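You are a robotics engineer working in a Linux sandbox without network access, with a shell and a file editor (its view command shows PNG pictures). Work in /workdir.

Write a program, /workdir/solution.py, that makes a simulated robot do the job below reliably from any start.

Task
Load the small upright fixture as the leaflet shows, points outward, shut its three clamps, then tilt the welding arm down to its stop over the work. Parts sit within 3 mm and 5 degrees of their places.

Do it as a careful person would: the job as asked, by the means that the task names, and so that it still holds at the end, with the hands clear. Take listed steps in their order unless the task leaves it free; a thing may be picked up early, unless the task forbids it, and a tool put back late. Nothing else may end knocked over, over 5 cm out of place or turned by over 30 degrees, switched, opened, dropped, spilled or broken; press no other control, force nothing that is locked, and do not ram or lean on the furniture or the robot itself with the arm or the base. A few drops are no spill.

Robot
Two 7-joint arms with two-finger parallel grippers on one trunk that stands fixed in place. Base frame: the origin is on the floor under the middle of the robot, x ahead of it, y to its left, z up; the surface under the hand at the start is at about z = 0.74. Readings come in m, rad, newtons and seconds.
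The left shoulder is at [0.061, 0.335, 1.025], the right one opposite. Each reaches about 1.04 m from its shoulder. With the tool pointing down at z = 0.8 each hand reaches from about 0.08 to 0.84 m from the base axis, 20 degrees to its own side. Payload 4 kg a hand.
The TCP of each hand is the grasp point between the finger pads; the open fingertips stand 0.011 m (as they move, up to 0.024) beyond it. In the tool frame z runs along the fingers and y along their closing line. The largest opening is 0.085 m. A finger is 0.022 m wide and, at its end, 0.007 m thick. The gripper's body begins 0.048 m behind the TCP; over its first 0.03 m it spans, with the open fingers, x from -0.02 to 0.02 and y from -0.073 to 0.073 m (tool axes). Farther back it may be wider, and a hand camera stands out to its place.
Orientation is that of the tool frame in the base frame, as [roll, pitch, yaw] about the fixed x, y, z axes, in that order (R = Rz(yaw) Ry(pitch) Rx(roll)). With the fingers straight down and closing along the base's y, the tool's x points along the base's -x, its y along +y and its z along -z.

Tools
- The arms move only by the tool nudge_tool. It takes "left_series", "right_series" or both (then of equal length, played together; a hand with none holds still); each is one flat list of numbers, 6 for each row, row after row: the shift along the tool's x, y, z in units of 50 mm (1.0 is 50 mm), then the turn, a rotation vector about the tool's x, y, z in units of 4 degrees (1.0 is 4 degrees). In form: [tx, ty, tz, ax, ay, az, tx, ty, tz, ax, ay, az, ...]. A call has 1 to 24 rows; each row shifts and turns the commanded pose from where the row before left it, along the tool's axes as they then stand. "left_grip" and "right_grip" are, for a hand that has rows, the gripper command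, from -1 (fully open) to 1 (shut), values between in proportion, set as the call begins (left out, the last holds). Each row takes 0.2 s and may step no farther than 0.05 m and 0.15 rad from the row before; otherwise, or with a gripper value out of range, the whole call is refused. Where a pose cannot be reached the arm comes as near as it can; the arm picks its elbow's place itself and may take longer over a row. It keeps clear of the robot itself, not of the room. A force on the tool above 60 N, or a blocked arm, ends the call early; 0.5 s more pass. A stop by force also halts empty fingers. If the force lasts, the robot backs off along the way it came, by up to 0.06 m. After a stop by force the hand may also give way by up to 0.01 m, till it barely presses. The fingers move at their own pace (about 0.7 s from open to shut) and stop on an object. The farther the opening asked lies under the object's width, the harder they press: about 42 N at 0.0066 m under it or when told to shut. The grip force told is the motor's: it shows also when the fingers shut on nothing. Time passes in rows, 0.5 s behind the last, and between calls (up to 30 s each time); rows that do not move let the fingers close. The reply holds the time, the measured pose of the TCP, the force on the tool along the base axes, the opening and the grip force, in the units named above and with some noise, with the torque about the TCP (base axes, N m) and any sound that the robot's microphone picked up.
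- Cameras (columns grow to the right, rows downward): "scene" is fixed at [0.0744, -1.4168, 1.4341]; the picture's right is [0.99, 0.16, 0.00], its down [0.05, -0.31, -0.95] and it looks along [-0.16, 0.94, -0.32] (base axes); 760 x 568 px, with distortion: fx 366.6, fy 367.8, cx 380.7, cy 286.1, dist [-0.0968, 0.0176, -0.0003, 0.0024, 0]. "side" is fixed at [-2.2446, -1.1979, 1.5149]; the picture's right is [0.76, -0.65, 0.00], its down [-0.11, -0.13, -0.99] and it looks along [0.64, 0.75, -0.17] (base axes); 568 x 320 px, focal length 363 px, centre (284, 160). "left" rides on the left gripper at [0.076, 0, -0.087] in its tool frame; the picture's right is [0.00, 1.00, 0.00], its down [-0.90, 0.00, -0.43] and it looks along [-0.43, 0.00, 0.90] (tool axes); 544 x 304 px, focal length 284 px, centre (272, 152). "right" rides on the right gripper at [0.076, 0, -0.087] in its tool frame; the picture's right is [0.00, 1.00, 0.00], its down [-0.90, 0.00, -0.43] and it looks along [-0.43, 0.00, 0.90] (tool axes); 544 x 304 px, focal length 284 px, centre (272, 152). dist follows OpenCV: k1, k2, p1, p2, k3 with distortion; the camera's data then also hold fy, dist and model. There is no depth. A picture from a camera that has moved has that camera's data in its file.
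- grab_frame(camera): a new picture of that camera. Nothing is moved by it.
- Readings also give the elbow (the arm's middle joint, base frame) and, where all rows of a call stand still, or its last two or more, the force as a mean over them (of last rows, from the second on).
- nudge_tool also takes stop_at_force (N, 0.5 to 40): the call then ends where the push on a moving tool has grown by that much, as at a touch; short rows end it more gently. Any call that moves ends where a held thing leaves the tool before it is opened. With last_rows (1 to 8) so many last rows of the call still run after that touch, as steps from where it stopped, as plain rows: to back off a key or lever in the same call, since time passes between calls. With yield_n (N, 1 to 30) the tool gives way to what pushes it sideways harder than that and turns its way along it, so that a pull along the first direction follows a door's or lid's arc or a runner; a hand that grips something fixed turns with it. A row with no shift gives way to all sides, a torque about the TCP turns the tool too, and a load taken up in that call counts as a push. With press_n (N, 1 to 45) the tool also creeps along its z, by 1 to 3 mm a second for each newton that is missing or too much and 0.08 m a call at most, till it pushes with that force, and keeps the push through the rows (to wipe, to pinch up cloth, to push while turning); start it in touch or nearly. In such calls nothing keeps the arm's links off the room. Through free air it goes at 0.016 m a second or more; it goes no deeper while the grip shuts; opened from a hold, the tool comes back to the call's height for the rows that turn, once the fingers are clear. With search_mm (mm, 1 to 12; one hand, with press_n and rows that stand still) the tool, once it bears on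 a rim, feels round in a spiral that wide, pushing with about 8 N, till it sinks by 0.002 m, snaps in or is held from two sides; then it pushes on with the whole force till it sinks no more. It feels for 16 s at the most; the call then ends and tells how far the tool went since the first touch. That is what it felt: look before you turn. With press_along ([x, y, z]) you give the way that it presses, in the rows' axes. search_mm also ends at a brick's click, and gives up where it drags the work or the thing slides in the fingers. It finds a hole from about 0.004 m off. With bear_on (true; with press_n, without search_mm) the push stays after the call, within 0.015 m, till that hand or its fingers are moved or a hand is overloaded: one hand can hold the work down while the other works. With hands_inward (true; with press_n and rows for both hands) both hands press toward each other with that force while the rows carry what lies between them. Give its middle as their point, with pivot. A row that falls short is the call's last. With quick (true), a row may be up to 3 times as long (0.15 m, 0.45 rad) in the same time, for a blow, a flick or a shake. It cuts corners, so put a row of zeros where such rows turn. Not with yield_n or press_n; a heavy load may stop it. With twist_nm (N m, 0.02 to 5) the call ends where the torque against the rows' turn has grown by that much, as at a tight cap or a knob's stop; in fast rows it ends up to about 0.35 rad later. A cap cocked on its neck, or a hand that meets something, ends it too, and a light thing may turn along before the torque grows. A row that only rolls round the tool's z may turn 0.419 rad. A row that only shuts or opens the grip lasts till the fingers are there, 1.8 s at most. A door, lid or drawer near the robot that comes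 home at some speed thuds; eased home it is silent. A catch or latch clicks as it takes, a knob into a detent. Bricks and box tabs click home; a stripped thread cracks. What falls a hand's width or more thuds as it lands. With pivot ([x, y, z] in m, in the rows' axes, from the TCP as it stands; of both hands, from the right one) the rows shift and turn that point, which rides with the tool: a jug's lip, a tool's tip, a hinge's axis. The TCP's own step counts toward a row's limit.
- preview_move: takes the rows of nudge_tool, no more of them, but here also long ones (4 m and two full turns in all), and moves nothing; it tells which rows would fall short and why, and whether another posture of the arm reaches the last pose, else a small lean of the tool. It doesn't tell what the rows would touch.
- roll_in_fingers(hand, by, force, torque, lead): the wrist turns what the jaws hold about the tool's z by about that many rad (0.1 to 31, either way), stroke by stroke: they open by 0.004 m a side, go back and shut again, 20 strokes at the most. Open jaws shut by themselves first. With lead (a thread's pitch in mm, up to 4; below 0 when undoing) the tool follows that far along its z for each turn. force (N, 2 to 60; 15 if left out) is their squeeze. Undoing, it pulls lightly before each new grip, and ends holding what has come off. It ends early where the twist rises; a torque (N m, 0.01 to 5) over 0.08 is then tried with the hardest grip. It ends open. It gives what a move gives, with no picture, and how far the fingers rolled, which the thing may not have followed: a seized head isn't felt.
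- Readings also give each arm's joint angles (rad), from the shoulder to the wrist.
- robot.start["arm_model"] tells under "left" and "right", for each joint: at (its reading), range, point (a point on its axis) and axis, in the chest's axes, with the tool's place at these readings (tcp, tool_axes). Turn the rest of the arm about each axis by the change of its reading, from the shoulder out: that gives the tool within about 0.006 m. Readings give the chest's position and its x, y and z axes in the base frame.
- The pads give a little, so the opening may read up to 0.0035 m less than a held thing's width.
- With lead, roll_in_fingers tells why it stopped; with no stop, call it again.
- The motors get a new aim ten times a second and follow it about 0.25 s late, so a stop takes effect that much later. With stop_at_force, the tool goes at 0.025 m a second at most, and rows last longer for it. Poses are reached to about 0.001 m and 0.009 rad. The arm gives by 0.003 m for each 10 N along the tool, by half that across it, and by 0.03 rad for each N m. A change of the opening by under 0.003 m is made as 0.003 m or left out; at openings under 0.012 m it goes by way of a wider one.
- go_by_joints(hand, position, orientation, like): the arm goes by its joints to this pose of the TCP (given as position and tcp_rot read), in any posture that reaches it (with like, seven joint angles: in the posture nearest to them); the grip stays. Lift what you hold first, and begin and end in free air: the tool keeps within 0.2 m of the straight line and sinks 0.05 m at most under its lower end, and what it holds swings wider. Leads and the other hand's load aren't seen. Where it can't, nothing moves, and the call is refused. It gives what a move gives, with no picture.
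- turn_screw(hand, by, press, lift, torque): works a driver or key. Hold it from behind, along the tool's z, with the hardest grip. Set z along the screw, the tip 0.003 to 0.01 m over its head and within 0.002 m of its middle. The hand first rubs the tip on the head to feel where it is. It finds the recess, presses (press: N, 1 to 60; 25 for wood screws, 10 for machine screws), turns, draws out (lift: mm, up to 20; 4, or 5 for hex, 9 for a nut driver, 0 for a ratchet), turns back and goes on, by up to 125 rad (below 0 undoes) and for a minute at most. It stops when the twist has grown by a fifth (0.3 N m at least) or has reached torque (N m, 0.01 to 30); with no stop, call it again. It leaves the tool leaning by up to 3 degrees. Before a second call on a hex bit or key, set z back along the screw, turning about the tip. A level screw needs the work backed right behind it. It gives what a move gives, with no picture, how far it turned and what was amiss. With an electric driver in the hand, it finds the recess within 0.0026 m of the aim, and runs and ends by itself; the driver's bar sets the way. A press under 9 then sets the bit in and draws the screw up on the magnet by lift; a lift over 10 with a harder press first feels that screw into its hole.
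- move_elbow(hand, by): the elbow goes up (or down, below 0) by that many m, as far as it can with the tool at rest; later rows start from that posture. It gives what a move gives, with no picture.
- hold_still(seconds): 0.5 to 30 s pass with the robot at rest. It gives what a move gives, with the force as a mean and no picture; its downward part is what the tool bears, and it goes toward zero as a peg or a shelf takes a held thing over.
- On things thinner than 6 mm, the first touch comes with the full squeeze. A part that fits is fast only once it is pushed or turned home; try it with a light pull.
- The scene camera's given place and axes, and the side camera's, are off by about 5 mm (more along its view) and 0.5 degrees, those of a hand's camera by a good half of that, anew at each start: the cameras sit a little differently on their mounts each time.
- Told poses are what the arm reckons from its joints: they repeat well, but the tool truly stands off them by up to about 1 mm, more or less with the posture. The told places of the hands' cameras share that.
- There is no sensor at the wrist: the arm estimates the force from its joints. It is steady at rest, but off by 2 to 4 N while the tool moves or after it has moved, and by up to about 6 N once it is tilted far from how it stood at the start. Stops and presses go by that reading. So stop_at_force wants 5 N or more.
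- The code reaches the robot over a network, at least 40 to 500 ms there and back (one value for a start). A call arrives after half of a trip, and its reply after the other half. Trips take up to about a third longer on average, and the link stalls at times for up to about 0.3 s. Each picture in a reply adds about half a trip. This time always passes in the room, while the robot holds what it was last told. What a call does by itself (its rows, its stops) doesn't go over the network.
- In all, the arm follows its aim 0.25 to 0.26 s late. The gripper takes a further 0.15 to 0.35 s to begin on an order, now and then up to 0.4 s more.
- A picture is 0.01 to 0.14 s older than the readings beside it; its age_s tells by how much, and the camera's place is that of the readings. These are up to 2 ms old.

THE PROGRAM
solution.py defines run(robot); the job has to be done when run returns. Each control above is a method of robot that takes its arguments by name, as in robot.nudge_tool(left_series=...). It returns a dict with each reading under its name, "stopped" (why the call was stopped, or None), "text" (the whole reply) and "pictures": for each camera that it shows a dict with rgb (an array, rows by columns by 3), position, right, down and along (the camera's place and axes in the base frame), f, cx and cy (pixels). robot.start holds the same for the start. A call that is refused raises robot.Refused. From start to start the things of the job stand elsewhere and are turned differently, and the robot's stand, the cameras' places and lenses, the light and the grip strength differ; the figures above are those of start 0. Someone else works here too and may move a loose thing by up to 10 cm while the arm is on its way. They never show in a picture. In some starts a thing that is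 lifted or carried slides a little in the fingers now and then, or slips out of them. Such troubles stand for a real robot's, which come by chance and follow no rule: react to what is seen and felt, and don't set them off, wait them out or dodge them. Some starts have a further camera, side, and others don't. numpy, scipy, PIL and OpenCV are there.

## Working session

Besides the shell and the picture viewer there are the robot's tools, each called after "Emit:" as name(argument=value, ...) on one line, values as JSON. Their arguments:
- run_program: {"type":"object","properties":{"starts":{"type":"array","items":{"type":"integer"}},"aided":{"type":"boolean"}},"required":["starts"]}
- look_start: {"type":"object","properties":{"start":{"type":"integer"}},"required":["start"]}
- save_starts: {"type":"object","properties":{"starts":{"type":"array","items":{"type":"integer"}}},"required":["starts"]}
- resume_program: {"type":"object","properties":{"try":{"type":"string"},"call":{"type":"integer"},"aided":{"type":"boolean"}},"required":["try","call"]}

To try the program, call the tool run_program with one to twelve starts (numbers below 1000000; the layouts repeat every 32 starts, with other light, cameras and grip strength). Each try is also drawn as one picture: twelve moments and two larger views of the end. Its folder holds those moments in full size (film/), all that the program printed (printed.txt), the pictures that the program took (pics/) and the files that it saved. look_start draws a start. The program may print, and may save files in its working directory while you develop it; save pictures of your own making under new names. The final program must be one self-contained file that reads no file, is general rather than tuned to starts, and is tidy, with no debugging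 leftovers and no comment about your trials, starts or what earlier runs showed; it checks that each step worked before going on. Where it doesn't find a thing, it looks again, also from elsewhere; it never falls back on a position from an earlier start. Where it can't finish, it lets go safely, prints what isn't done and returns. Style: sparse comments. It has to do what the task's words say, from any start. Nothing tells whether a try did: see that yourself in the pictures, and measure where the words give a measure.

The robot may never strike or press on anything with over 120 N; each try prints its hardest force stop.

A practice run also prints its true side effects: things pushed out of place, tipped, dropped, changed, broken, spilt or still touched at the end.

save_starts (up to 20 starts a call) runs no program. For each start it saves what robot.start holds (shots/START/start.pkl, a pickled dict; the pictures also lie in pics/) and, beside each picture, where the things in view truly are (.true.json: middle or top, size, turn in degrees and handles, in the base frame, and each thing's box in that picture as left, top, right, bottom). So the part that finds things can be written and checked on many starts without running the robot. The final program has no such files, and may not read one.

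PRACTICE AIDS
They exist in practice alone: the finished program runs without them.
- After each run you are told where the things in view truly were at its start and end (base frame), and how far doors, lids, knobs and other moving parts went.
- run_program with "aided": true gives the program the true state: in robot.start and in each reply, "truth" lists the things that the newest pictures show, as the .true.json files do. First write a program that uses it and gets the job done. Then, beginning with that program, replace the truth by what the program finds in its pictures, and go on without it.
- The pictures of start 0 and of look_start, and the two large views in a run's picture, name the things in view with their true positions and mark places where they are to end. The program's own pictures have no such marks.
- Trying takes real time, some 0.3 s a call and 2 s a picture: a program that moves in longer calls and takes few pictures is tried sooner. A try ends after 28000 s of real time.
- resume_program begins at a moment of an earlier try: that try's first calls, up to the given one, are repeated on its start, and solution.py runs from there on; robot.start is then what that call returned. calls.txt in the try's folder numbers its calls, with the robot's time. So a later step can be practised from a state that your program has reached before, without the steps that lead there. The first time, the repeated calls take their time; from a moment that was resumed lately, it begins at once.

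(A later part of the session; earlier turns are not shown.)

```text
truly, at the end (base frame, m): spigot foot middle [0.385, 0.031, 0.781], turned -90.0 degrees; pointed upright middle [0.385, 0.031, 0.868], turned -90.0 degrees; spigot foot middle [0.385, -0.12, 0.781], turned -180.0 degrees; pointed upright middle [0.385, -0.12, 0.868], turned 90.0 degrees; short cross tube middle [0.376, -0.044, 0.82], turned 92.0 degrees; locating peg middle [0.305, 0.785, 0.772], turned -90.0 degrees
truly, parts that move: left fixture clamp lever turns from 0 (shut) to 98 (open) degrees: 98 at the start, 98 to 98 on the way, 98 at the end; left fixture clamp plunger slides from -1 (shut) to 14 (open) mm: 12.1 at the start, 12.1 to 12.1 on the way, 12.1 at the end; welding arm turns from 0 (shut) to 50 (open) degrees: 0 at the start, 0 to 0 on the way, 0 at the end; right fixture clamp plunger slides from -1 (shut) to 14 (open) mm: 12.1 at the start, 12.1 to 12.1 on the way, 12.1 at the end; right fixture clamp lever turns from 0 (shut) to 98 (open) degrees: 98 at the start, 98 to 98 on the way, 98 at the end; middle fixture clamp lever turns from 0 (shut) to 98 (open) degrees: 98 at the start, 98 to 98 on the way, 98 at the end; middle fixture clamp plunger slides from -1 (shut) to 14 (open) mm: 12.1 at the start, 12.1 to 12.1 on the way, 12.1 at the end
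 t=1286 cpu=183 hold_ {'seconds': 0.5} -> [-163.7  -55.   232.5] [ -0.3 -30.3  20.1] w=85.3 F=[-0.2  0.
   #531 grab right
   shot 76 check
register [ 0.04 -0.4  -0.35  0.08  0.   -0.02] 438 0.83
   searched 262
   route (1.14, 0.02, 4) 0.4
   #532 t=1290 cpu=183 nudge {'right_series': 10} -> [-115.9   39.   273.8] [ -0.1 -13.1 -20.2] w=85.3 F=[-0.1
   #533 t=1291 cpu=183 hold_ {'seconds': 0.5} -> [-115.9   38.8  273.9] [  0.1 -13.2 -20.2] w=85.3 F=[-0.3 -0.
   #534 grab right
   shot 77 check
register [-0.06 -0.57 -0.58  0.07 -0.03 -0.09] 426 0.85
locate cross tube [-0.6   1.08  0.21  0.68 -0.16  1.19] 0.88 99 [37, 38, 29, 35, 30, 34, 29, 32, 30, 24, 27] 0
[-9.6  1.8 79.4] [ 0.5 -0.4  2.6] ERR [-0.6  0.8 -0.6  0.6 90. ]
slot cross tube [-7.99  1.81  0.36] 2.713789077761
locate upright [-0.35  1.49  0.78  0.51  0.63  2.8 ] 0.85 119 [37, 35, 41, 36, 40, 32, 35, 33, 31, 38, 37] 0
[-0.1 77.8 35.6] [0.7 0.3 6.7] ERR [ 0.6  0.7 -0.5  6.7  0. ]
slot left upright [0.57 1.5  0.78] 6.757497779949961
   searched 378
   route (0.46, 0.15, 2) 0.27
   #535 t=1294 cpu=185 nudge {'right_series': 4} -> [-104.6   85.7  320.6] [  0.1 -10.4  -5.2] w=85.3 F=[ 0.4 
   #536 t=1296 cpu=185 hold_ {'seconds': 0.5} -> [-104.6   85.6  320.5] [  0.1 -10.4  -5.2] w=85.3 F=[ 0.5 -1.
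   #537 grab right
   shot 78 examine upright
register [ 0.21 -0.39 -1.07  0.04 -0.08 -0.  ] 383 0.84
   searched 468
   route (0.82, 0.35, 3) 0.48
   #538 t=1298 cpu=185 nudge {'right_series': 5} -> [-144.9  143.5  281.3] [  0.2 -27.4 -25. ] w=85.3 F=[0.4 0
   #539 t=1300 cpu=185 hold_ {'seconds': 0.5} -> [-144.6  143.3  281.4] [  0.2 -27.4 -24.9] w=85.3 F=[0.4 0.9 
   #540 grab right
   shot 79 examine upright
register [-0.01 -0.35 -0.92  0.05 -0.09 -0.04] 341 0.89
locate upright [-2.93  0.51  1.08  0.15  1.57 -3.49] 0.86 130 [42, 46, 44, 39, 33, 41, 28, 40, 29, 38, 24] 0
[-2.6 76.6 35.9] [0.3 1.3 0.4] ERR [-0.5  0.1 -0.3  0.4  0. ]
slot again left upright [-0.5   0.93  1.05] 1.3901267260082535
locate upright [ 0.17 -0.07  1.09 -0.43 -0.54 -3.83] 0.89 140 [44, 48, 55, 34, 28, 36, 25, 50, 38, 53, 52] 0
[ -0.1 -75.7  35.9] [  -0.2   -0.5 -179.8] ERR [ 0.7 -1.1 -0.2  0.2  0. ]
slot right upright [ 0.68 -0.86  1.08] 0.5676735582174779
   searched 454
   route (4.36, 1.27, 5) 1.44
   #541 t=1307 cpu=186 nudge {'right_series': 24} -> [-111.8 -503.6  400.9] [  0.3 -27.4 -24.9] w=85.3 F=[0.3 
   #542 t=1310 cpu=186 nudge {'right_series': 13} -> [-156.6 -634.4  461.2] [ -0.3  -0.1 -35.4] w=85.3 F=[-0.4
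OK drops=3

start 104: the program ran to its end; ended at 1058 s after 434 calls; force stops 0; side effects: none; picture: runs/024_start104/film.png
truly, at the start (base frame, m): spigot foot middle [0.284, -0.188, 0.751], turned -113.0 degrees; pointed upright middle [0.658, 0.086, 0.752], turned -140.0 degrees; spigot foot middle [0.416, -0.284, 0.751], turned 38.0 degrees; pointed upright middle [0.814, 0.048, 0.752], turned -123.0 degrees; short cross tube middle [0.441, -0.011, 0.75], turned -122.0 degrees; right fixture clamp plunger middle [0.441, -0.176, 0.892], slid to 0.0121 (shut -0.001, open 0.014); right fixture clamp lever middle [0.4, -0.159, 0.892], turned to 98.0 degrees (shut 0.0, open 98.0); welding arm middle [0.617, -0.174, 0.932], turned to 0.0 degrees (shut 0.0, open 50.0); middle fixture clamp lever middle [0.482, -0.05, 0.862], turned to 98.0 degrees (shut 0.0, open 98.0); leaflet middle [0.777, -0.346, 1.013], turned -135.0 degrees; left fixture clamp lever middle [0.59, 0.031, 0.892], turned to 98.0 degrees (shut 0.0, open 98.0); middle fixture clamp plunger middle [0.493, -0.062, 0.822], slid to 0.0121 (shut -0.001, open 0.014); left fixture clamp plunger middle [0.607, -0.009, 0.892], slid to 0.0121 (shut -0.001, open 0.014)
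truly, at the end (base frame, m): spigot foot middle [0.576, -0.038, 0.781], turned -135.0 degrees; pointed upright middle [0.47, -0.145, 0.868], turned 45.0 degrees; spigot foot middle [0.47, -0.145, 0.781], turned 45.0 degrees; pointed upright middle [0.577, -0.038, 0.868], turned -135.0 degrees; short cross tube middle [0.516, -0.084, 0.82], turned -130.0 degrees
truly, parts that move: right fixture clamp plunger slides from -1 (shut) to 14 (open) mm: 12.1 at the start, 12.1 to 12.1 on the way, 12.1 at the end; right fixture clamp lever turns from 0 (shut) to 98 (open) degrees: 98 at the start, 98 to 98 on the way, 98 at the end; welding arm turns from 0 (shut) to 50 (open) degrees: 0 at the start, 0 to 0 on the way, 0 at the end; middle fixture clamp lever turns from 0 (shut) to 98 (open) degrees: 98 at the start, 98 to 98 on the way, 98 at the end; left fixture clamp lever turns from 0 (shut) to 98 (open) degrees: 98 at the start, 98 to 98 on the way, 98 at the end; middle fixture clamp plunger slides from -1 (shut) to 14 (open) mm: 12.1 at the start, 12.1 to 12.1 on the way, 12.1 at the end; left fixture clamp plunger slides from -1 (shut) to 14 (open) mm: 12.1 at the start, 12.1 to 12.1 on the way, 12.1 at the end
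422 t=1030 cpu=111 hold_ {'seconds': 0.5} -> [-163.4  -54.9  233.1] [  0.7 -30.   19.2] w=85.3 F=[ 1.49  0
   #423 grab left
   shot 64 check
register [-0.5  -0.15  0.28 -0.   -0.04 -0.03] 443 0.92
   searched 27
   route (0.39, 0.0, 3) 0.38
   #424 t=1033 cpu=111 nudge {'left_series': 7} -> [-162.9   56.   234.5] [  0.4 -29.7 -20.6] w=85.3 F=[ 2.83 
   #425 t=1035 cpu=111 hold_ {'seconds': 0.5} -> [-162.8   55.9  234.5] [  0.4 -29.7 -20.5] w=85.3 F=[ 2.83 -0
   #426 grab left
   shot 65 check
register [ 0.19  0.03  0.13  0.01  0.01 -0.03] 399 0.91
locate cross tube [ 2.04  0.59 -0.18  0.76 -0.52  3.15] 0.91 94 [36, 38, 39, 34, 36, 30, 31, 31, 29, 37, 37] 0
[-10.2   1.4  79.1] [ 0.4 -0.1  5.4] ERR [ 0.7  0.6 -0.9  0.4  0. ]
slot cross tube [-8.6   1.39  0.05] 5.404061115363377
locate upright [-2.58  0.05  1.6   0.09  0.27  1.94] 0.87 147 [54, 47, 50, 41, 54, 25, 46, 48, 55, 50, 42] 0
[-1.6 76.5 36.1] [0.1 0.7 6.3] ERR [-0.2 -0.   0.   6.3  0. ]
slot left upright [-0.55  1.25  1.32] 6.326667650553193
   searched 9
   route (0.21, 0.0, 2) 0.34
   #427 t=1038 cpu=112 nudge {'left_series': 4} -> [-156.4   90.8  283.5] [  0.6 -26.7  -5.3] w=85.3 F=[ 1.84 
   #428 t=1040 cpu=112 hold_ {'seconds': 0.5} -> [-156.4   90.7  283.4] [  0.6 -26.7  -5.3] w=85.3 F=[ 1.98 -1
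   #429 grab left
   shot 66 examine upright
register [ 0.01 -0.03  0.01 -0.    0.   -0.01] 400 0.9
   searched 1386
   route (1.23, 0.73, 2) 0.34
   #430 t=1043 cpu=112 nudge {'left_series': 3} -> [-156.9   63.2  282. ] [  0.9 -26.9   4.1] w=85.3 F=[ 3.47 
   #431 t=1045 cpu=112 hold_ {'seconds': 0.5} -> [-156.9   63.2  282.2] [  0.9 -27.    4.1] w=85.3 F=[ 3.54  0
   #432 grab left
   shot 67 examine upright
register [-0.15 -0.01  0.04 -0.03  0.06 -0.02] 496 0.88
locate upright [-2.13 -0.83  1.58 -0.14  0.47  0.78] 0.94 130 [46, 57, 51, 40, 54, 49, 57, 57, 43, 53, 34] 0
[-1.1 75.7 36.1] [-0.1  0.9  5.1] ERR [ 0.6 -0.5  0.   5.1  0. ]
slot again left upright [0.26 0.8  1.3 ] 5.21272702998984
locate upright [ 1.94 -0.28  1.54 -0.13 -0.63 -4.32] 0.88 147 [47, 42, 52, 55, 48, 44, 46, 43, 39, 48, 46] 0
[ -2.4 -75.6  36.3] [  0.2  -0.6 179.7] ERR [-1.2 -0.4  0.2 -0.3  0. ]
slot right upright [-1.47 -0.05  1.53] 0.6747328744406718
   searched 1134
   route (4.48, 1.13, 8) 1.65
   #433 t=1055 cpu=115 nudge {'left_series': 24} -> [-532.5  294.7  443. ] [-6.4 -6.7 53.6] w=85.3 F=[ 4.17 -0
   #434 t=1057 cpu=115 nudge {'left_series': 8} -> [-752.4  338.8  459.6] [-0.4 -0.2 79.8] w=85.3 F=[ 2.19 -1.
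OK drops=0

start 105: the program ran to its end; ended at 808 s after 382 calls; force stops 0; side effects: none; picture: runs/024_start105/film.png
truly, at the start (base frame, m): spigot foot middle [0.586, -0.287, 0.751], turned -175.0 degrees; pointed upright middle [0.694, 0.131, 0.752], turned -126.0 degrees; spigot foot middle [0.471, -0.089, 0.751], turned -172.0 degrees; pointed upright middle [0.6, 0.242, 0.752], turned -85.0 degrees; short cross tube middle [0.515, 0.035, 0.75], turned -96.0 degrees; left fixture clamp lever middle [0.545, 0.089, 0.892], turned to 98.0 degrees (shut 0.0, open 98.0); right fixture clamp lever middle [0.545, -0.179, 0.892], turned to 98.0 degrees (shut 0.0, open 98.0); right fixture clamp plunger middle [0.586, -0.162, 0.892], slid to 0.0121 (shut -0.001, open 0.014); left fixture clamp plunger middle [0.586, 0.073, 0.892], slid to 0.0121 (shut -0.001, open 0.014); middle fixture clamp lever middle [0.526, -0.045, 0.862], turned to 98.0 degrees (shut 0.0, open 98.0); middle fixture clamp plunger middle [0.542, -0.045, 0.822], slid to 0.0121 (shut -0.001, open 0.014); welding arm middle [0.709, -0.037, 0.932], turned to 0.0 degrees (shut 0.0, open 50.0); clamp bridge middle [0.565, 0.338, 0.748], turned -90.0 degrees
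truly, at the end (base frame, m): spigot foot middle [0.585, 0.03, 0.781], turned -180.0 degrees; pointed upright middle [0.585, -0.12, 0.868], turned 90.0 degrees; spigot foot middle [0.585, -0.12, 0.781], turned -180.0 degrees; pointed upright middle [0.585, 0.03, 0.868], turned -90.0 degrees; short cross tube middle [0.577, -0.044, 0.82], turned -88.0 degrees
truly, parts that move: left fixture clamp lever turns from 0 (shut) to 98 (open) degrees: 98 at the start, 98 to 98 on the way, 98 at the end; right fixture clamp lever turns from 0 (shut) to 98 (open) degrees: 98 at the start, 98 to 98 on the way, 98 at the end; right fixture clamp plunger slides from -1 (shut) to 14 (open) mm: 12.1 at the start, 12.1 to 12.1 on the way, 12.1 at the end; left fixture clamp plunger slides from -1 (shut) to 14 (open) mm: 12.1 at the start, 12.1 to 12.1 on the way, 12.1 at the end; middle fixture clamp lever turns from 0 (shut) to 98 (open) degrees: 98 at the start, 98 to 98 on the way, 98 at the end; middle fixture clamp plunger slides from -1 (shut) to 14 (open) mm: 12.1 at the start, 12.1 to 12.1 on the way, 12.1 at the end; welding arm turns from 0 (shut) to 50 (open) degrees: 0 at the start, 0 to 0 on the way, 0 at the end
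 -> [-18.1  27.6 222.3] [-22.3   8.2  86.5]
   #370 t=778 cpu=75 nudge {'left_series': 8, 'stop_at_force': 12} -> [-17.5  27.4 260.9] [-21.8   8.4  86.6] 
   #371 t=779 cpu=75 hold_ {'seconds': 0.5} -> [-17.4  27.5 260.2] [-21.8   8.4  86.6] w=26.5 F=[-0.4  1.  -1.
   #372 grab left
   shot 57 settle cross tube
register [ 0.49 -0.49  0.52 -0.04  0.08  0.1 ] 409 0.9
locate cross tube [ 3.12  0.51  0.35 -0.33 -0.17  1.86] 0.85 51 [18, -4, -7, -7, -3, -4, -5, -6, 0, 0, 15] 0
[-7.6  0.2 79.3] [-0.3 -0.2  1.9] ERR [ 0.4 -0.8 -0.7 -0.1  0. ]
slot cross tube [-6.01  0.22  0.35] 1.8944928012564595
   searched 9
   route (0.62, 0.0, 5) 0.19
   #373 t=783 cpu=76 nudge {'left_series': 13} -> [-160.   -56.   234.6] [ -0.1 -29.6  20.2] w=26.5 F=[0.31 0.
   #374 t=786 cpu=76 nudge {'left_series': 5, 'left_grip': -1.0} -> [-159.9  -55.8  234.9] [ -0.2 -29.6  19.9]
   #375 t=787 cpu=76 hold_ {'seconds': 0.5} -> [-159.9  -55.8  234.9] [ -0.2 -29.6  19.9] w=84.8 F=[0.41 1.   
   #376 grab left
   shot 58 check
register [ 0.19 -0.55  0.02  0.06  0.05  0.08] 436 0.81
   searched 81
   route (1.48, 0.0, 15) 0.44
   #377 t=793 cpu=76 nudge {'left_series': 24} -> [-83.3  39.6 258.5] [  0.7  13.5 168.7] w=84.8 F=[-1.2  0.5 
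   #378 t=798 cpu=76 nudge {'left_series': 19} -> [-27.3 109.8 274.8] [ -0.3 -13.2 -80. ] w=84.8 F=[ 0.   0.6 
   #379 t=799 cpu=76 hold_ {'seconds': 0.5} -> [-27.4 109.8 275. ] [ -0.3 -13.2 -80.1] w=84.8 F=[ 0.   0.5 -0.
   #380 grab left
   shot 59 check
register [ 0.02  0.27  0.32 -0.05  0.12  0.01] 315 0.84
locate cross tube [-0.03 -0.03 -0.45  0.08 -0.15  0.58] 0.86 93 [33, 31, 30, 23, 26, 28, 30, 31, 30, 27, 24] 0
[-7.6  0.2 78.9] [-0.3 -0.3  2.4] ERR [ 0.4 -0.8 -1.1  0.4  0. ]
slot cross tube [-6.04  0.19 -0.1 ] 2.470824874604543
locate upright [-1.79  1.13  1.29  0.97  0.26 -0.64] 0.83 111 [36, 34, 31, 26, 32, 24, 8, 18, 21, 14, 2] 0
[ 0.  76.7 36.1] [0.4 0.2 3.8] ERR [0.4 1.1 0.  3.8 0. ]
slot left upright [0.36 0.91 1.3 ] 3.8330443175155295
locate upright [-0.38  0.9   0.6   0.45 -0.37  0.27] 0.84 133 [45, 45, 42, 33, 29, 39, 44, 36, 26, 27, 41] 0
[  0.5 -76.4  35.6] [   0.4    0.2 -179.8] ERR [ 0.3 -0.8 -0.6  0.2  0. ]
slot right upright [ 0.26 -0.6   0.75] 0.4854136338162104
   searched 189
   route (3.35, 0.94, 7) 1.0
   #381 t=807 cpu=79 nudge {'left_series': 24} -> [-349.2  727.   460.9] [-0.   0.6 35. ] w=84.8 F=[-0.  -0.3 
   #382 t=808 cpu=79 nudge {'left_series': 1} -> [-353.7  725.   458.7] [-0.1 -0.4 34.9] w=84.8 F=[ 0.3 -0.8  
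OK drops=1

start 106: the program ran to its end; ended at 1146 s after 502 calls; force stops 0; side effects: none; picture: runs/024_start106/film.png
truly, at the start (base frame, m): spigot foot middle [0.719, -0.169, 0.751], turned -80.0 degrees; pointed upright middle [0.552, 0.189, 0.752], turned -83.0 degrees; spigot foot middle [0.513, -0.278, 0.751], turned -100.0 degrees; pointed upright middle [0.49, 0.267, 0.752], turned -79.0 degrees; short cross tube middle [0.445, -0.114, 0.75], turned -71.0 degrees; left fixture clamp lever middle [0.495, 0.089, 0.892], turned to 98.0 degrees (shut 0.0, open 98.0); left fixture clamp plunger middle [0.536, 0.073, 0.892], slid to 0.0121 (shut -0.001, open 0.014); middle fixture clamp lever middle [0.476, -0.045, 0.862], turned to 98.0 degrees (shut 0.0, open 98.0); right fixture clamp lever middle [0.495, -0.179, 0.892], turned to 98.0 degrees (shut 0.0, open 98.0); right fixture clamp plunger middle [0.536, -0.163, 0.892], slid to 0.0121 (shut -0.001, open 0.014); welding arm middle [0.659, -0.037, 0.932], turned to 0.0 degrees (shut 0.0, open 50.0); middle fixture clamp plunger middle [0.492, -0.045, 0.822], slid to 0.0121 (shut -0.001, open 0.014); clamp bridge middle [0.515, 0.338, 0.748], turned -90.0 degrees; star nut middle [0.635, 0.33, 0.751], turned -90.0 degrees; clamp bridge middle [0.515, 0.395, 0.748], turned -90.0 degrees
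truly, at the end (base frame, m): spigot foot middle [0.535, 0.03, 0.781], turned -90.0 degrees; pointed upright middle [0.534, -0.121, 0.868], turned 90.0 degrees; spigot foot middle [0.535, -0.12, 0.781], turned -90.0 degrees; pointed upright middle [0.535, 0.031, 0.869], turned -90.0 degrees; short cross tube middle [0.526, -0.046, 0.82], turned -87.0 degrees
truly, parts that move: left fixture clamp lever turns from 0 (shut) to 98 (open) degrees: 98 at the start, 98 to 98 on the way, 98 at the end; left fixture clamp plunger slides from -1 (shut) to 14 (open) mm: 12.1 at the start, 12.1 to 12.1 on the way, 12.1 at the end; middle fixture clamp lever turns from 0 (shut) to 98 (open) degrees: 98 at the start, 98 to 98 on the way, 98 at the end; right fixture clamp lever turns from 0 (shut) to 98 (open) degrees: 98 at the start, 98 to 98 on the way, 98 at the end; right fixture clamp plunger slides from -1 (shut) to 14 (open) mm: 12.1 at the start, 12.1 to 12.1 on the way, 12.1 at the end; welding arm turns from 0 (shut) to 50 (open) degrees: 0 at the start, 0 to 0 on the way, 0 at the end; middle fixture clamp plunger slides from -1 (shut) to 14 (open) mm: 12.1 at the start, 12.1 to 12.1 on the way, 12.1 at the end
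] [  0.7 -29.7 -20.6] w=85.3 F=[ 0.1  1.
   #492 grab left
   shot 74 check
register [ 0.12 -0.34 -0.32  0.09  0.05 -0.08] 431 0.74
locate cross tube [ 0.01 -0.16 -0.3  -0.08 -0.55  0.08] 0.84 96 [32, 26, 29, 20, 26, 23, 29, 32, 26, 33, 32] 0
[-9.3 -1.1 79.5] [-0.2 -0.5  2.9] ERR [-0.3 -0.1 -0.5 -0.1  0. ]
slot cross tube [-7.68 -1.13  0.49] 2.9918431507012273
locate upright [-0.4  -0.66  0.2   0.14  0.78  2.87] 0.85 147 [44, 51, 52, 45, 35, 41, 36, 34, 43, 47, 44] 0
[-2.5 75.6 37.1] [0.1 0.8 7.3] ERR [-1.2 -0.3  0.   7.3  0. ]
slot left upright [-1.17  0.45  2.33] 7.29624328452545
   searched 9
   route (0.43, 0.0, 4) 0.22
   #493 t=1117 cpu=119 nudge {'left_series': 10} -> [-95.1  29.9 323.5] [  0.6 -10.1  24.5] w=85.3 F=[-0.9  0.
   #494 t=1118 cpu=119 hold_ {'seconds': 0.5} -> [-95.1  30.  323.6] [  0.5 -10.1  24.5] w=85.3 F=[-0.9  0.4 -
   #495 grab left
   shot 75 examine upright
register [-0.05 -0.16 -0.1   0.04 -0.    0.01] 472 0.85
   searched 90
   route (0.79, 0.22, 4) 0.39
   #496 t=1121 cpu=119 nudge {'left_series': 10} -> [-144.7  141.7  286. ] [  0.5 -26.9 -25.3] w=85.3 F=[-0.3 
   #497 t=1122 cpu=119 hold_ {'seconds': 0.5} -> [-144.8  141.2  285.9] [  0.5 -26.8 -25.3] w=85.3 F=[-0.2  0.
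   #498 grab left
   shot 76 examine upright
register [ 0.23 -0.38 -0.5   0.05  0.   -0.05] 339 0.81
locate upright [ 2.13 -0.98 -0.16 -0.04  0.16 -4.3 ] 0.88 137 [45, 47, 52, 33, 47, 33, 29, 43, 51, 30, 27] 0
[ 0.1 75.5 36.8] [-0.1  0.2  0.1] ERR [ 0.4 -0.3 -0.3  0.1  0. ]
slot again left upright [0.38 0.5  1.97] 0.22876107866676493
locate upright [ 2.36 -0.03  1.54  0.28 -0.89  1.72] 0.84 151 [51, 39, 50, 37, 38, 35, 30, 51, 30, 50, 9] 0
[ -2.1 -76.3  36.4] [  0.3  -0.5 178.1] ERR [-0.3  0.2  0.2 -1.9  0. ]
slot right upright [-1.31 -0.57  1.55] 2.019058836184286
   route None 1.44
   #499 t=1131 cpu=123 go_by {'hand': 'left'} -> [-64.3 308.1 323.7] [-19.8  -4.9  82.6] w=85.3 F=[0.1 1.2 0.6
   swung [ 0.09  0.03 -0.16  1.84  0.16  0.94  1.39] 0.17
   #500 t=1136 cpu=123 go_by {'hand': 'left'} -> [-74.2 488.1 365.6] [  -6.2   12.3 -173. ] w=85.3 F=[-0.  -0.
   swung [-0.31  0.08 -0.11  1.61  0.11  1.23  0.04] 0.05
   #501 t=1141 cpu=123 go_by {'hand': 'left'} -> [-163.   635.   411.7] [  5.4   4.4 -67.9] w=85.3 F=[-1.2  0.
   swung [-0.71  0.14 -0.05  1.38  0.05  1.51 -1.3 ] 0.03
   #502 t=1146 cpu=123 go_by {'hand': 'left'} -> [-301.7  720.8  460.7] [ 0.1  0.2 34.7] w=85.3 F=[-0.29  2.8 
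   swung [-1.11  0.19  0.    1.16 -0.    1.8  -2.64] 0.11
OK drops=0

start 107: the program ran to its end; ended at 941 s after 444 calls; force stops 0; side effects: none; picture: runs/024_start107/film.png
truly, at the start (base frame, m): spigot foot middle [0.491, -0.139, 0.751], turned -8.0 degrees; pointed upright middle [0.39, 0.18, 0.752], turned -80.0 degrees; spigot foot middle [0.499, -0.272, 0.751], turned -71.0 degrees; pointed upright middle [0.466, 0.27, 0.752], turned -82.0 degrees; short cross tube middle [0.283, 0.031, 0.75], turned -62.0 degrees; left fixture clamp plunger middle [0.386, 0.073, 0.892], slid to 0.0121 (shut -0.001, open 0.014); left fixture clamp lever middle [0.345, 0.089, 0.892], turned to 98.0 degrees (shut 0.0, open 98.0); right fixture clamp plunger middle [0.386, -0.162, 0.892], slid to 0.0121 (shut -0.001, open 0.014); right fixture clamp lever middle [0.345, -0.179, 0.892], turned to 98.0 degrees (shut 0.0, open 98.0); welding arm middle [0.509, -0.037, 0.932], turned to 0.0 degrees (shut 0.0, open 50.0); middle fixture clamp lever middle [0.326, -0.045, 0.862], turned to 98.0 degrees (shut 0.0, open 98.0); middle fixture clamp plunger middle [0.342, -0.045, 0.822], slid to 0.0121 (shut -0.001, open 0.014); star nut middle [0.485, 0.33, 0.751], turned -90.0 degrees; clamp bridge middle [0.365, 0.338, 0.748], turned -90.0 degrees; leaflet middle [0.744, -0.045, 1.013], turned -90.0 degrees; star nut middle [0.485, 0.395, 0.751], turned -90.0 degrees
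truly, at the end (base frame, m): spigot foot middle [0.385, -0.12, 0.781], turned 0.0 degrees; pointed upright middle [0.384, -0.12, 0.868], turned 90.0 degrees; spigot foot middle [0.385, 0.031, 0.781], turned -90.0 degrees; pointed upright middle [0.385, 0.03, 0.868], turned -90.0 degrees; short cross tube middle [0.375, -0.044, 0.82], turned -88.0 degrees
truly, parts that move: left fixture clamp plunger slides from -1 (shut) to 14 (open) mm: 12.1 at the start, 12.1 to 12.1 on the way, 12.1 at the end; left fixture clamp lever turns from 0 (shut) to 98 (open) degrees: 98 at the start, 98 to 98 on the way, 98 at the end; right fixture clamp plunger slides from -1 (shut) to 14 (open) mm: 12.1 at the start, 12.1 to 12.1 on the way, 12.1 at the end; right fixture clamp lever turns from 0 (shut) to 98 (open) degrees: 98 at the start, 98 to 98 on the way, 98 at the end; welding arm turns from 0 (shut) to 50 (open) degrees: 0 at the start, 0 to 0 on the way, 0 at the end; middle fixture clamp lever turns from 0 (shut) to 98 (open) degrees: 98 at the start, 98 to 98 on the way, 98 at the end; middle fixture clamp plunger slides from -1 (shut) to 14 (open) mm: 12.1 at the start, 12.1 to 12.1 on the way, 12.1 at the end
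 {'right_series': 13} -> [-162.3  -55.1  233.5] [ -0.2 -29.9  20.2] w=26.4 F=[-0.31
   #433 t=920 cpu=127 nudge {'right_series': 5, 'right_grip': -1.0} -> [-162.3  -54.9  233.6] [ -0.2 -29.8  20
   #434 t=921 cpu=127 hold_ {'seconds': 0.5} -> [-162.2  -54.9  233.6] [ -0.2 -29.9  20.2] w=85.1 F=[-0.31 -3.
   #435 grab right
   shot 61 check
register [ 0.23 -0.43 -0.44  0.07  0.06  0.01] 430 0.64
   searched 262
   route (1.31, 0.24, 4) 0.41
   #436 t=924 cpu=127 nudge {'right_series': 10} -> [-114.5   38.6  273.8] [  0.2 -13.1 -19.9] w=85.1 F=[-1.2 
   #437 t=924 cpu=127 hold_ {'seconds': 0.5} -> [-114.5   38.4  274.1] [  0.2 -13.1 -19.9] w=85.1 F=[-1.2 -2.9
   #438 grab right
   shot 62 check
register [ 0.26 -0.41 -1.1   0.03  0.07 -0.14] 393 0.79
locate cross tube [ 0.73  0.12 -0.97 -0.81 -0.42 -0.77] 0.86 100 [34, 21, 28, 32, 31, 21, 36, 34, 22, 22, 23] 
[-8.7  0.4 78.1] [-1.  -0.9  0.5] ERR [ 1.3 -0.6 -1.9 -1.5  0. ]
slot cross tube [-7.15  0.44 -0.93] 1.4030123507683847
locate upright [-2.25  1.36  0.79  0.58  1.09  1.06] 0.75 120 [29, 22, 30, 26, 23, 25, 20, 27, 27, 22, 24] 0
[-2.2 76.2 35.6] [0.4 1.  4.8] ERR [-0.6  0.7 -0.5  4.8  0. ]
slot left upright [-0.59  0.49  0.76] 4.924909164141381
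locate upright [-0.89 -0.24  0.23 -0.31 -1.34  4.09] 0.82 140 [35, 39, 45, 35, 40, 27, 27, 22, 14, 14, 24] 0
[ -0.2 -75.4  35.3] [  -0.3   -0.5 -179.4] ERR [ 1.6 -0.9 -0.8  0.6  0. ]
slot right upright [ 0.63 -0.71  0.52] 0.8382627603762854
   route None 1.44
   #439 t=930 cpu=130 go_by {'hand': 'right'} -> [ 99.8 120.6 437.8] [ 45.5 -20.  -39.3] w=85.1 F=[ 2.8 -1.8 -
   swung [ 0.59  0.14 -0.36  1.63 -2.58 -0.62 -1.79] 0.01
   #440 t=933 cpu=130 go_by {'hand': 'right'} -> [303.  -21.  642.4] [ 82.4 -42.2 -61.1] w=85.1 F=[ 2.5 -2.3 -
   swung [ 0.16  0.15 -0.27  1.51 -1.93 -0.02 -2.  ] 0.11
   #441 t=935 cpu=130 go_by {'hand': 'right'} -> [ 325.9 -186.7  666.5] [ 72.5 -64.6 -46.3] w=85.1 F=[-0.2 -1.
   swung [-0.26  0.17 -0.18  1.39 -1.29  0.59 -2.21] 0.03
   #442 t=938 cpu=130 go_by {'hand': 'right'} -> [ 204.8 -441.4  526.8] [ 16.1 -44.6  -5.7] w=85.1 F=[ 0.8 -2.
   swung [-0.69  0.18 -0.09  1.27 -0.64  1.19 -2.43] 0.06
   #443 t=940 cpu=130 go_by {'hand': 'right'} -> [  49.7 -568.1  470.8] [  7.8 -22.6 -15.1] w=85.1 F=[ 1.  -2.
   swung [-0.9   0.18 -0.04  1.21 -0.32  1.5  -2.53] 0.1
   #444 t=941 cpu=130 go_by {'hand': 'right'} -> [-153.5 -629.3  461.2] [ -0.   -0.1 -35. ] w=85.1 F=[-0.1 -2.
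   swung [-1.11  0.19  0.    1.16  0.    1.8  -2.64] 0.06
OK drops=2

start 108: the program ran to its end; ended at 879 s after 379 calls; force stops 0; side effects: none; picture: runs/024_start108/film.png
truly, at the start (base frame, m): spigot foot middle [0.336, -0.132, 0.751], turned 35.0 degrees; pointed upright middle [0.511, 0.222, 0.752], turned -104.0 degrees; spigot foot middle [0.473, -0.239, 0.751], turned -12.0 degrees; pointed upright middle [0.422, 0.32, 0.752], turned -83.0 degrees; short cross tube middle [0.342, 0.129, 0.75], turned 81.0 degrees; left fixture clamp lever middle [0.395, 0.139, 0.892], turned to 98.0 degrees (shut 0.0, open 98.0); left fixture clamp plunger middle [0.436, 0.123, 0.892], slid to 0.0121 (shut -0.001, open 0.014); right fixture clamp lever middle [0.395, -0.129, 0.892], turned to 98.0 degrees (shut 0.0, open 98.0); right fixture clamp plunger middle [0.436, -0.112, 0.892], slid to 0.0121 (shut -0.001, open 0.014); middle fixture clamp lever middle [0.376, 0.005, 0.862], turned to 98.0 degrees (shut 0.0, open 98.0); welding arm middle [0.559, 0.013, 0.932], turned to 0.0 degrees (shut 0.0, open 50.0); middle fixture clamp plunger middle [0.392, 0.005, 0.822], slid to 0.0121 (shut -0.001, open 0.014); clamp bridge middle [0.415, 0.388, 0.748], turned -90.0 degrees; star nut middle [0.535, 0.38, 0.751], turned -90.0 degrees; clamp bridge middle [0.415, 0.445, 0.748], turned -90.0 degrees
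truly, at the end (base frame, m): spigot foot middle [0.435, -0.07, 0.781], turned 90.0 degrees; pointed upright middle [0.435, -0.071, 0.868], turned 90.0 degrees; spigot foot middle [0.435, 0.081, 0.781], turned 0.0 degrees; pointed upright middle [0.435, 0.081, 0.869], turned -90.0 degrees; short cross tube middle [0.424, 0.004, 0.82], turned 87.0 degrees
truly, parts that move: left fixture clamp lever turns from 0 (shut) to 98 (open) degrees: 98 at the start, 98 to 98 on the way, 98 at the end; left fixture clamp plunger slides from -1 (shut) to 14 (open) mm: 12.1 at the start, 12.1 to 12.1 on the way, 12.1 at the end; right fixture clamp lever turns from 0 (shut) to 98 (open) degrees: 98 at the start, 98 to 98 on the way, 98 at the end; right fixture clamp plunger slides from -1 (shut) to 14 (open) mm: 12.1 at the start, 12.1 to 12.1 on the way, 12.1 at the end; middle fixture clamp lever turns from 0 (shut) to 98 (open) degrees: 98 at the start, 98 to 98 on the way, 98 at the end; welding arm turns from 0 (shut) to 50 (open) degrees: 0 at the start, 0 to 0 on the way, 0 at the end; middle fixture clamp plunger slides from -1 (shut) to 14 (open) mm: 12.1 at the start, 12.1 to 12.2 on the way, 12.1 at the end
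0.3 -0.5 -2.3] ERR [ 1.3  1.2 -1.   0.7  0. ]
slot cross tube [-8.09  0.16  0.04] 2.3853728555304965
   searched 756
   route (2.07, 0.91, 7) 1.15
   #368 t=852 cpu=133 nudge {'right_series': 19} -> [-161.6  -55.5  232.8] [ -0.6 -30.1  20.5] w=25.6 F=[ 1.2 
   #369 t=855 cpu=133 nudge {'right_series': 5, 'right_grip': -1.0} -> [-161.6  -55.4  232.8] [ -0.6 -30.1  20
   #370 t=856 cpu=133 hold_ {'seconds': 0.5} -> [-161.6  -55.4  232.8] [ -0.6 -30.1  20.5] w=85.1 F=[ 1.2  0.1
   #371 grab right
   shot 59 check
register [ 1.19 -0.33 -0.64  0.03  0.21  0.02] 436 0.59
   searched 459
   route (1.57, 0.78, 4) 0.63
   #372 t=859 cpu=134 nudge {'right_series': 7} -> [-161.9   55.2  231.8] [ -0.1 -30.5 -19.9] w=85.1 F=[ 0.2 -
   #373 t=860 cpu=134 hold_ {'seconds': 0.5} -> [-161.9   55.2  231.9] [ -0.1 -30.5 -19.8] w=85.1 F=[ 0.1 -0.8
   #374 grab right
   shot 60 check
register [ 0.68 -0.78 -1.62  0.12  0.08  0.11] 408 0.5
locate cross tube [ 0.26 -1.07  0.13  0.03 -0.43 -0.  ] 0.83 98 [33, 24, 26, 32, 31, 28, 27, 30, 28, 22, 28] 0
[-9.5 -0.9 79.2] [ 0.4 -0.9 -2.3] ERR [ 1.5  0.1 -0.8  0.7  0. ]
slot cross tube [-7.88 -0.92  0.17] 2.509850952977898
locate upright [-1.45  0.16  1.01  0.43  0.27 -1.84] 0.79 159 [46, 41, 34, 27, 43, 43, 41, 46, 12, 11, 8] 0
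[-0.1 75.9 35.7] [0.2 0.4 1.8] ERR [ 0.5 -0.5 -1.4  1.8  0. ]
slot left upright [0.5  0.32 0.92] 1.8531871863692815
locate upright [ 1.23  0.63  0.97  0.67 -0.91  4.28] 0.74 139 [33, 14, 34, 20, 34, 26, 15, 25, 35, 26, 25] 0
[ -1.4 -76.7  35.8] [   0.6   -0.6 -179.9] ERR [-0.5  0.2 -0.3  0.1  0. ]
slot right upright [-0.5  -0.62  1.01] 0.8150753514348168
   route None 1.32
   #375 t=867 cpu=137 go_by {'hand': 'right'} -> [  4.1 -32.4 297.8] [  18.2   -3.2 -115.3] w=85.1 F=[-1.2 -1.
   swung [ 0.78  0.4  -0.14  1.44  0.39  1.31  0.13] 0.0
   #376 t=870 cpu=137 go_by {'hand': 'right'} -> [  77.9 -236.7  336.5] [ 12.5   7.2 174.1] w=85.1 F=[ 0.2 -0.
   swung [ 0.31  0.34 -0.1   1.37  0.29  1.43 -0.56] 0.01
   #377 t=873 cpu=137 go_by {'hand': 'right'} -> [  51.4 -436.2  375.9] [  3.3   9.2 102.8] w=85.1 F=[-0.1  0.
   swung [-0.16  0.29 -0.07  1.3   0.19  1.55 -1.25] 0.01
   #378 t=876 cpu=137 go_by {'hand': 'right'} -> [ -54.  -592.8  416.8] [-1.7  4.7 32.8] w=85.1 F=[-0.5 -0.7  
   swung [-0.64  0.24 -0.03  1.23  0.1   1.68 -1.95] 0.07
   #379 t=879 cpu=137 go_by {'hand': 'right'} -> [-203.9 -677.2  459. ] [  0.1  -0.  -35.3] w=85.1 F=[-0.5 -0.
   swung [-1.11  0.19  0.    1.16  0.    1.8  -2.64] 0.07
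OK drops=2

start 109: the program ran to its end; ended at 1540 s after 595 calls; force stops 0; side effects: none; picture: runs/024_start109/film.png
truly, at the start (base frame, m): spigot foot middle [0.325, -0.124, 0.751], turned 79.0 degrees; pointed upright middle [0.504, 0.179, 0.752], turned -93.0 degrees; spigot foot middle [0.374, -0.26, 0.751], turned -85.0 degrees; pointed upright middle [0.466, 0.234, 0.752], turned -92.0 degrees; short cross tube middle [0.341, 0.083, 0.75], turned -108.0 degrees; right fixture clamp plunger middle [0.436, -0.163, 0.892], slid to 0.0121 (shut -0.001, open 0.014); right fixture clamp lever middle [0.395, -0.179, 0.892], turned to 98.0 degrees (shut 0.0, open 98.0); welding arm middle [0.559, -0.037, 0.932], turned to 0.0 degrees (shut 0.0, open 50.0); middle fixture clamp lever middle [0.376, -0.045, 0.862], turned to 98.0 degrees (shut 0.0, open 98.0); left fixture clamp lever middle [0.395, 0.089, 0.892], turned to 98.0 degrees (shut 0.0, open 98.0); left fixture clamp plunger middle [0.436, 0.073, 0.892], slid to 0.0121 (shut -0.001, open 0.014); middle fixture clamp plunger middle [0.392, -0.045, 0.822], slid to 0.0121 (shut -0.001, open 0.014); leaflet middle [0.783, -0.049, 1.013], turned -91.0 degrees; clamp bridge middle [0.415, 0.338, 0.748], turned -90.0 degrees; star nut middle [0.535, 0.33, 0.751], turned -90.0 degrees; clamp bridge middle [0.415, 0.395, 0.748], turned -90.0 degrees
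truly, at the end (base frame, m): spigot foot middle [0.435, -0.12, 0.781], turned 180.0 degrees; pointed upright middle [0.434, -0.121, 0.868], turned 90.0 degrees; spigot foot middle [0.435, 0.03, 0.781], turned -180.0 degrees; pointed upright middle [0.435, 0.03, 0.868], turned -90.0 degrees; short cross tube middle [0.163, 0.045, 0.056], turned -63.0 degrees
truly, parts that move: right fixture clamp plunger slides from -1 (shut) to 14 (open) mm: 12.1 at the start, 12.1 to 12.1 on the way, 12.1 at the end; right fixture clamp lever turns from 0 (shut) to 98 (open) degrees: 98 at the start, 98 to 98 on the way, 98 at the end; welding arm turns from 0 (shut) to 50 (open) degrees: 0 at the start, 0 to 0 on the way, 0 at the end; middle fixture clamp lever turns from 0 (shut) to 98 (open) degrees: 98 at the start, 98 to 98 on the way, 98 at the end; left fixture clamp lever turns from 0 (shut) to 98 (open) degrees: 98 at the start, 98 to 98 on the way, 98 at the end; left fixture clamp plunger slides from -1 (shut) to 14 (open) mm: 12.1 at the start, 12.1 to 12.1 on the way, 12.1 at the end; middle fixture clamp plunger slides from -1 (shut) to 14 (open) mm: 12.1 at the start, 12.1 to 12.1 on the way, 12.1 at the end
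 #580 t=1475 cpu=251 hold_ {'seconds': 0.5} -> [  91.1 -149.4  221.9] [ -0.1 -21.   -0.2] w=85.3 F=[ 1.9  1.
   #581 grab left
   shot 99 survey
register [-0.56 -0.49  0.54  0.01 -0.2  -0.07] 67 0.78
   searched 41
   route (1.64, 0.0, 3) 0.92
   #582 t=1482 cpu=253 nudge {'left_series': 20} -> [-173.   303.   266.5] [-0.1 -4.2 -0.4] w=85.3 F=[ 1.31  2
   #583 t=1484 cpu=253 hold_ {'seconds': 0.5} -> [-172.7  302.7  266.6] [ 0.  -4.2 -0.4] w=85.3 F=[ 1.31  2.5 
   #584 grab left
   shot 100 survey
register [-0.24 -0.38 -0.39  0.05 -0.07  0.03] 171 0.72
   searched 72
   route (1.54, 0.12, 2) 0.57
   #585 t=1491 cpu=256 nudge {'left_series': 18} -> [-174.  -221.4  268. ] [-0.1 -3.8  0.2] w=85.3 F=[2.2 0.2 
   #586 t=1492 cpu=256 hold_ {'seconds': 0.5} -> [-174.9 -221.6  267.2] [-0.1 -3.8  0.1] w=85.3 F=[ 1.9 -0.1 -
   #587 grab left
   shot 101 survey
register [-1.04 -0.47 -0.06  0.05 -0.08 -0.05] 250 0.86
   cand cross tube [398. 428.  10.] [-0. -0. 90.] [(0.93, 0.0)] 0
the cross tube was not found
GIVING UP the cross tube was not found
   route None 1.56
   #588 t=1523 cpu=285 go_by {'hand': 'left'} -> [ 109.1 -220.   354.8] [-29.  -23.9  27.3] w=85.3 F=[ 1.9 -0.
   swung [ 0.74  0.88 -0.91  0.76 -1.98 -1.28 -1.73] 0.02
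   #589 t=1525 cpu=285 go_by {'hand': 'left'} -> [ 322.3 -110.8  511.6] [-61.6 -38.1  52.9] w=85.3 F=[-0.  -2.
   swung [ 0.47  0.78 -0.78  0.82 -1.7  -0.84 -1.86] 0.03
   #590 t=1528 cpu=285 go_by {'hand': 'left'} -> [415.3  30.3 653.9] [-90.5 -51.2  72.6] w=85.3 F=[ 2.69 -1.51
   swung [ 0.21  0.68 -0.65  0.88 -1.41 -0.4  -1.99] 0.04
   #591 t=1531 cpu=285 go_by {'hand': 'left'} -> [428.9 160.7 708.1] [-105.6  -67.2   81.8] w=85.3 F=[ 0.89 -2
   swung [-0.06  0.58 -0.52  0.93 -1.13  0.04 -2.12] 0.06
   #592 t=1533 cpu=285 go_by {'hand': 'left'} -> [401.2 310.  660.7] [-47.1 -79.5  23.8] w=85.3 F=[ 1.2 -2.3 -
   swung [-0.32  0.49 -0.39  0.99 -0.85  0.48 -2.25] 0.01
   #593 t=1535 cpu=285 go_by {'hand': 'left'} -> [301.  502.2 560.2] [ -3.3 -58.2 -10.7] w=85.3 F=[ 1.7  0.4 -
   swung [-0.58  0.39 -0.26  1.04 -0.57  0.92 -2.38] 0.07
   #594 t=1538 cpu=285 go_by {'hand': 'left'} -> [ 85.1 674.9 476.4] [ -2.  -29.3   6.5] w=85.3 F=[ 1.9  0.9 -
   swung [-0.85  0.29 -0.13  1.1  -0.28  1.36 -2.51] 0.07
   #595 t=1540 cpu=285 go_by {'hand': 'left'} -> [-202.8  718.8  459.6] [-0.   0.1 34.9] w=85.3 F=[ 0.3  2.2 -
   swung [-1.11  0.19  0.    1.16  0.    1.8  -2.64] 0.07
Not done: find the cross tube, load the cross tube, check the loaded parts.

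start 110: the program ran to its end; ended at 708 s after 340 calls; force stops 0; side effects: none; picture: runs/024_start110/film.png
truly, at the start (base frame, m): spigot foot middle [0.51, -0.276, 0.751], turned -16.0 degrees; pointed upright middle [0.543, 0.177, 0.752], turned -89.0 degrees; spigot foot middle [0.665, -0.108, 0.751], turned 6.0 degrees; pointed upright middle [0.564, 0.256, 0.752], turned -83.0 degrees; short cross tube middle [0.394, -0.251, 0.75], turned 92.0 degrees; right fixture clamp lever middle [0.445, -0.179, 0.892], turned to 98.0 degrees (shut 0.0, open 98.0); right fixture clamp plunger middle [0.486, -0.162, 0.892], slid to 0.0121 (shut -0.001, open 0.014); left fixture clamp lever middle [0.445, 0.089, 0.892], turned to 98.0 degrees (shut 0.0, open 98.0); left fixture clamp plunger middle [0.486, 0.073, 0.892], slid to 0.0121 (shut -0.001, open 0.014); middle fixture clamp lever middle [0.426, -0.045, 0.862], turned to 98.0 degrees (shut 0.0, open 98.0); welding arm middle [0.609, -0.037, 0.932], turned to 0.0 degrees (shut 0.0, open 50.0); middle fixture clamp plunger middle [0.442, -0.045, 0.822], slid to 0.0121 (shut -0.001, open 0.014); clamp bridge middle [0.465, 0.338, 0.748], turned -90.0 degrees; star nut middle [0.585, 0.33, 0.751], turned -90.0 degrees; clamp bridge middle [0.465, 0.395, 0.748], turned -90.0 degrees; leaflet middle [0.839, -0.043, 1.013], turned -89.0 degrees
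truly, at the end (base frame, m): spigot foot middle [0.485, -0.119, 0.781], turned 0.0 degrees; pointed upright middle [0.485, -0.12, 0.868], turned 90.0 degrees; spigot foot middle [0.485, 0.031, 0.781], turned 0.0 degrees; pointed upright middle [0.485, 0.03, 0.868], turned -90.0 degrees; short cross tube middle [0.475, -0.044, 0.82], turned 93.0 degrees
truly, parts that move: right fixture clamp lever turns from 0 (shut) to 98 (open) degrees: 98 at the start, 98 to 98 on the way, 98 at the end; right fixture clamp plunger slides from -1 (shut) to 14 (open) mm: 12.1 at the start, 12.1 to 12.1 on the way, 12.1 at the end; left fixture clamp lever turns from 0 (shut) to 98 (open) degrees: 98 at the start, 98 to 98 on the way, 98 at the end; left fixture clamp plunger slides from -1 (shut) to 14 (open) mm: 12.1 at the start, 12.1 to 12.1 on the way, 12.1 at the end; middle fixture clamp lever turns from 0 (shut) to 98 (open) degrees: 98 at the start, 98 to 98 on the way, 98 at the end; welding arm turns from 0 (shut) to 50 (open) degrees: 0 at the start, 0 to 0 on the way, 0 at the end; middle fixture clamp plunger slides from -1 (shut) to 14 (open) mm: 12.1 at the start, 12.1 to 12.1 on the way, 12.1 at the end
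9.9] 
   #329 t=681 cpu=72 hold_ {'seconds': 0.5} -> [-20.3  35.1 256.3] [-21.5   0.1  89.9] w=26.4 F=[1.2 0.6 0.5] 
   #330 grab left
   shot 46 settle cross tube
register [-0.45 -0.31  1.17 -0.16  0.03 -0.01] 378 0.87
locate cross tube [ 2.24  0.26  0.24 -0.3  -0.41  2.1 ] 0.83 49 [16, 1, 0, -2, 4, 1, 3, 1, 2, 6, 13] 0
[-9.8  0.1 79.2] [-0.3 -0.4  2.1] ERR [ 0.2 -0.9 -0.8 -0.9  0. ]
slot cross tube [-8.22  0.1   0.24] 2.157418396909501
   searched 468
   route (1.66, 0.63, 5) 0.89
   #331 t=685 cpu=72 nudge {'left_series': 13} -> [-197.2  -67.8  177.9] [  0.9 -46.8  19.2] w=26.4 F=[0.9 2.6
   #332 t=687 cpu=72 nudge {'left_series': 5, 'left_grip': -1.0} -> [-197.2  -67.9  178.6] [  0.9 -46.7  19.2]
   #333 t=688 cpu=72 hold_ {'seconds': 0.5} -> [-197.2  -67.9  178.6] [  0.9 -46.7  19.2] w=85.1 F=[1.1 2.6 1.
   #334 grab left
   shot 47 check
register [ 0.72 -0.19  0.32 -0.01  0.14  0.09] 415 0.71
   searched 9
   route (0.26, 0.0, 2) 0.27
   #335 t=690 cpu=73 nudge {'left_series': 4} -> [-169.3  -28.   232.6] [  0.5 -29.7   9.6] w=85.1 F=[0.5 1.2 
   #336 t=691 cpu=73 hold_ {'seconds': 0.5} -> [-169.3  -28.   232.3] [  0.6 -29.7   9.7] w=85.1 F=[0.5 1.1 1.
   #337 grab left
   shot 48 check
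register [ 0.72 -0.54  0.45  0.05  0.17  0.07] 447 0.75
locate cross tube [ 1.33  0.16 -1.14  0.63  0.01  1.75] 0.9 100 [34, 29, 25, 35, 34, 34, 29, 39, 33, 36, 33] 0
[-8.5  0.3 78.1] [ 0.3 -0.4  3.8] ERR [ 1.5 -0.7 -1.9  0.9  0. ]
slot cross tube [-6.89  0.3  -0.89] 3.882729229649707
locate upright [ 1.14 -0.92  1.96  0.35  0.18  0.21] 0.83 159 [53, 52, 51, 42, 23, 50, 46, 33, 27, 30, 48] 0
[-3.  74.3 36.8] [0.  0.1 4.3] ERR [-2.7 -0.7  0.7  4.3  0. ]
slot left upright [-2.72 -0.93  1.96] 4.319504524067904
locate upright [ 0.87  1.07  0.59  0.61 -0.35 -2.24] 0.83 150 [46, 29, 49, 45, 24, 17, 15, 48, 37, 30, 42] 0
[  0.  -75.5  35.5] [   0.3   -0.  -178.7] ERR [ 0.1  0.  -0.6  1.3  0. ]
slot right upright [0.07 0.22 0.69] 1.3293976858136567
   route None 1.36
   #338 t=699 cpu=77 go_by {'hand': 'left'} -> [-50.7 203.6 302.8] [-25.3 -16.5 120.3] w=85.1 F=[-0.2  0.5  0.
   swung [ 0.42  0.38 -0.53  1.59  0.66  1.49  0.02] 0.01
   #339 t=704 cpu=77 go_by {'hand': 'left'} -> [-58.7 514.8 370.6] [ -12.6   12.  -101.4] w=85.1 F=[ 0.5  1.2 
   swung [-0.35  0.28 -0.27  1.37  0.33  1.65 -1.31] 0.04
   #340 t=708 cpu=77 go_by {'hand': 'left'} -> [-254.7  719.6  462.2] [ 0.2  0.1 35.1] w=85.1 F=[1.  0.4 0.9] 
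   swung [-1.11  0.19  0.    1.15 -0.    1.8  -2.64] 0.08
OK drops=0
```

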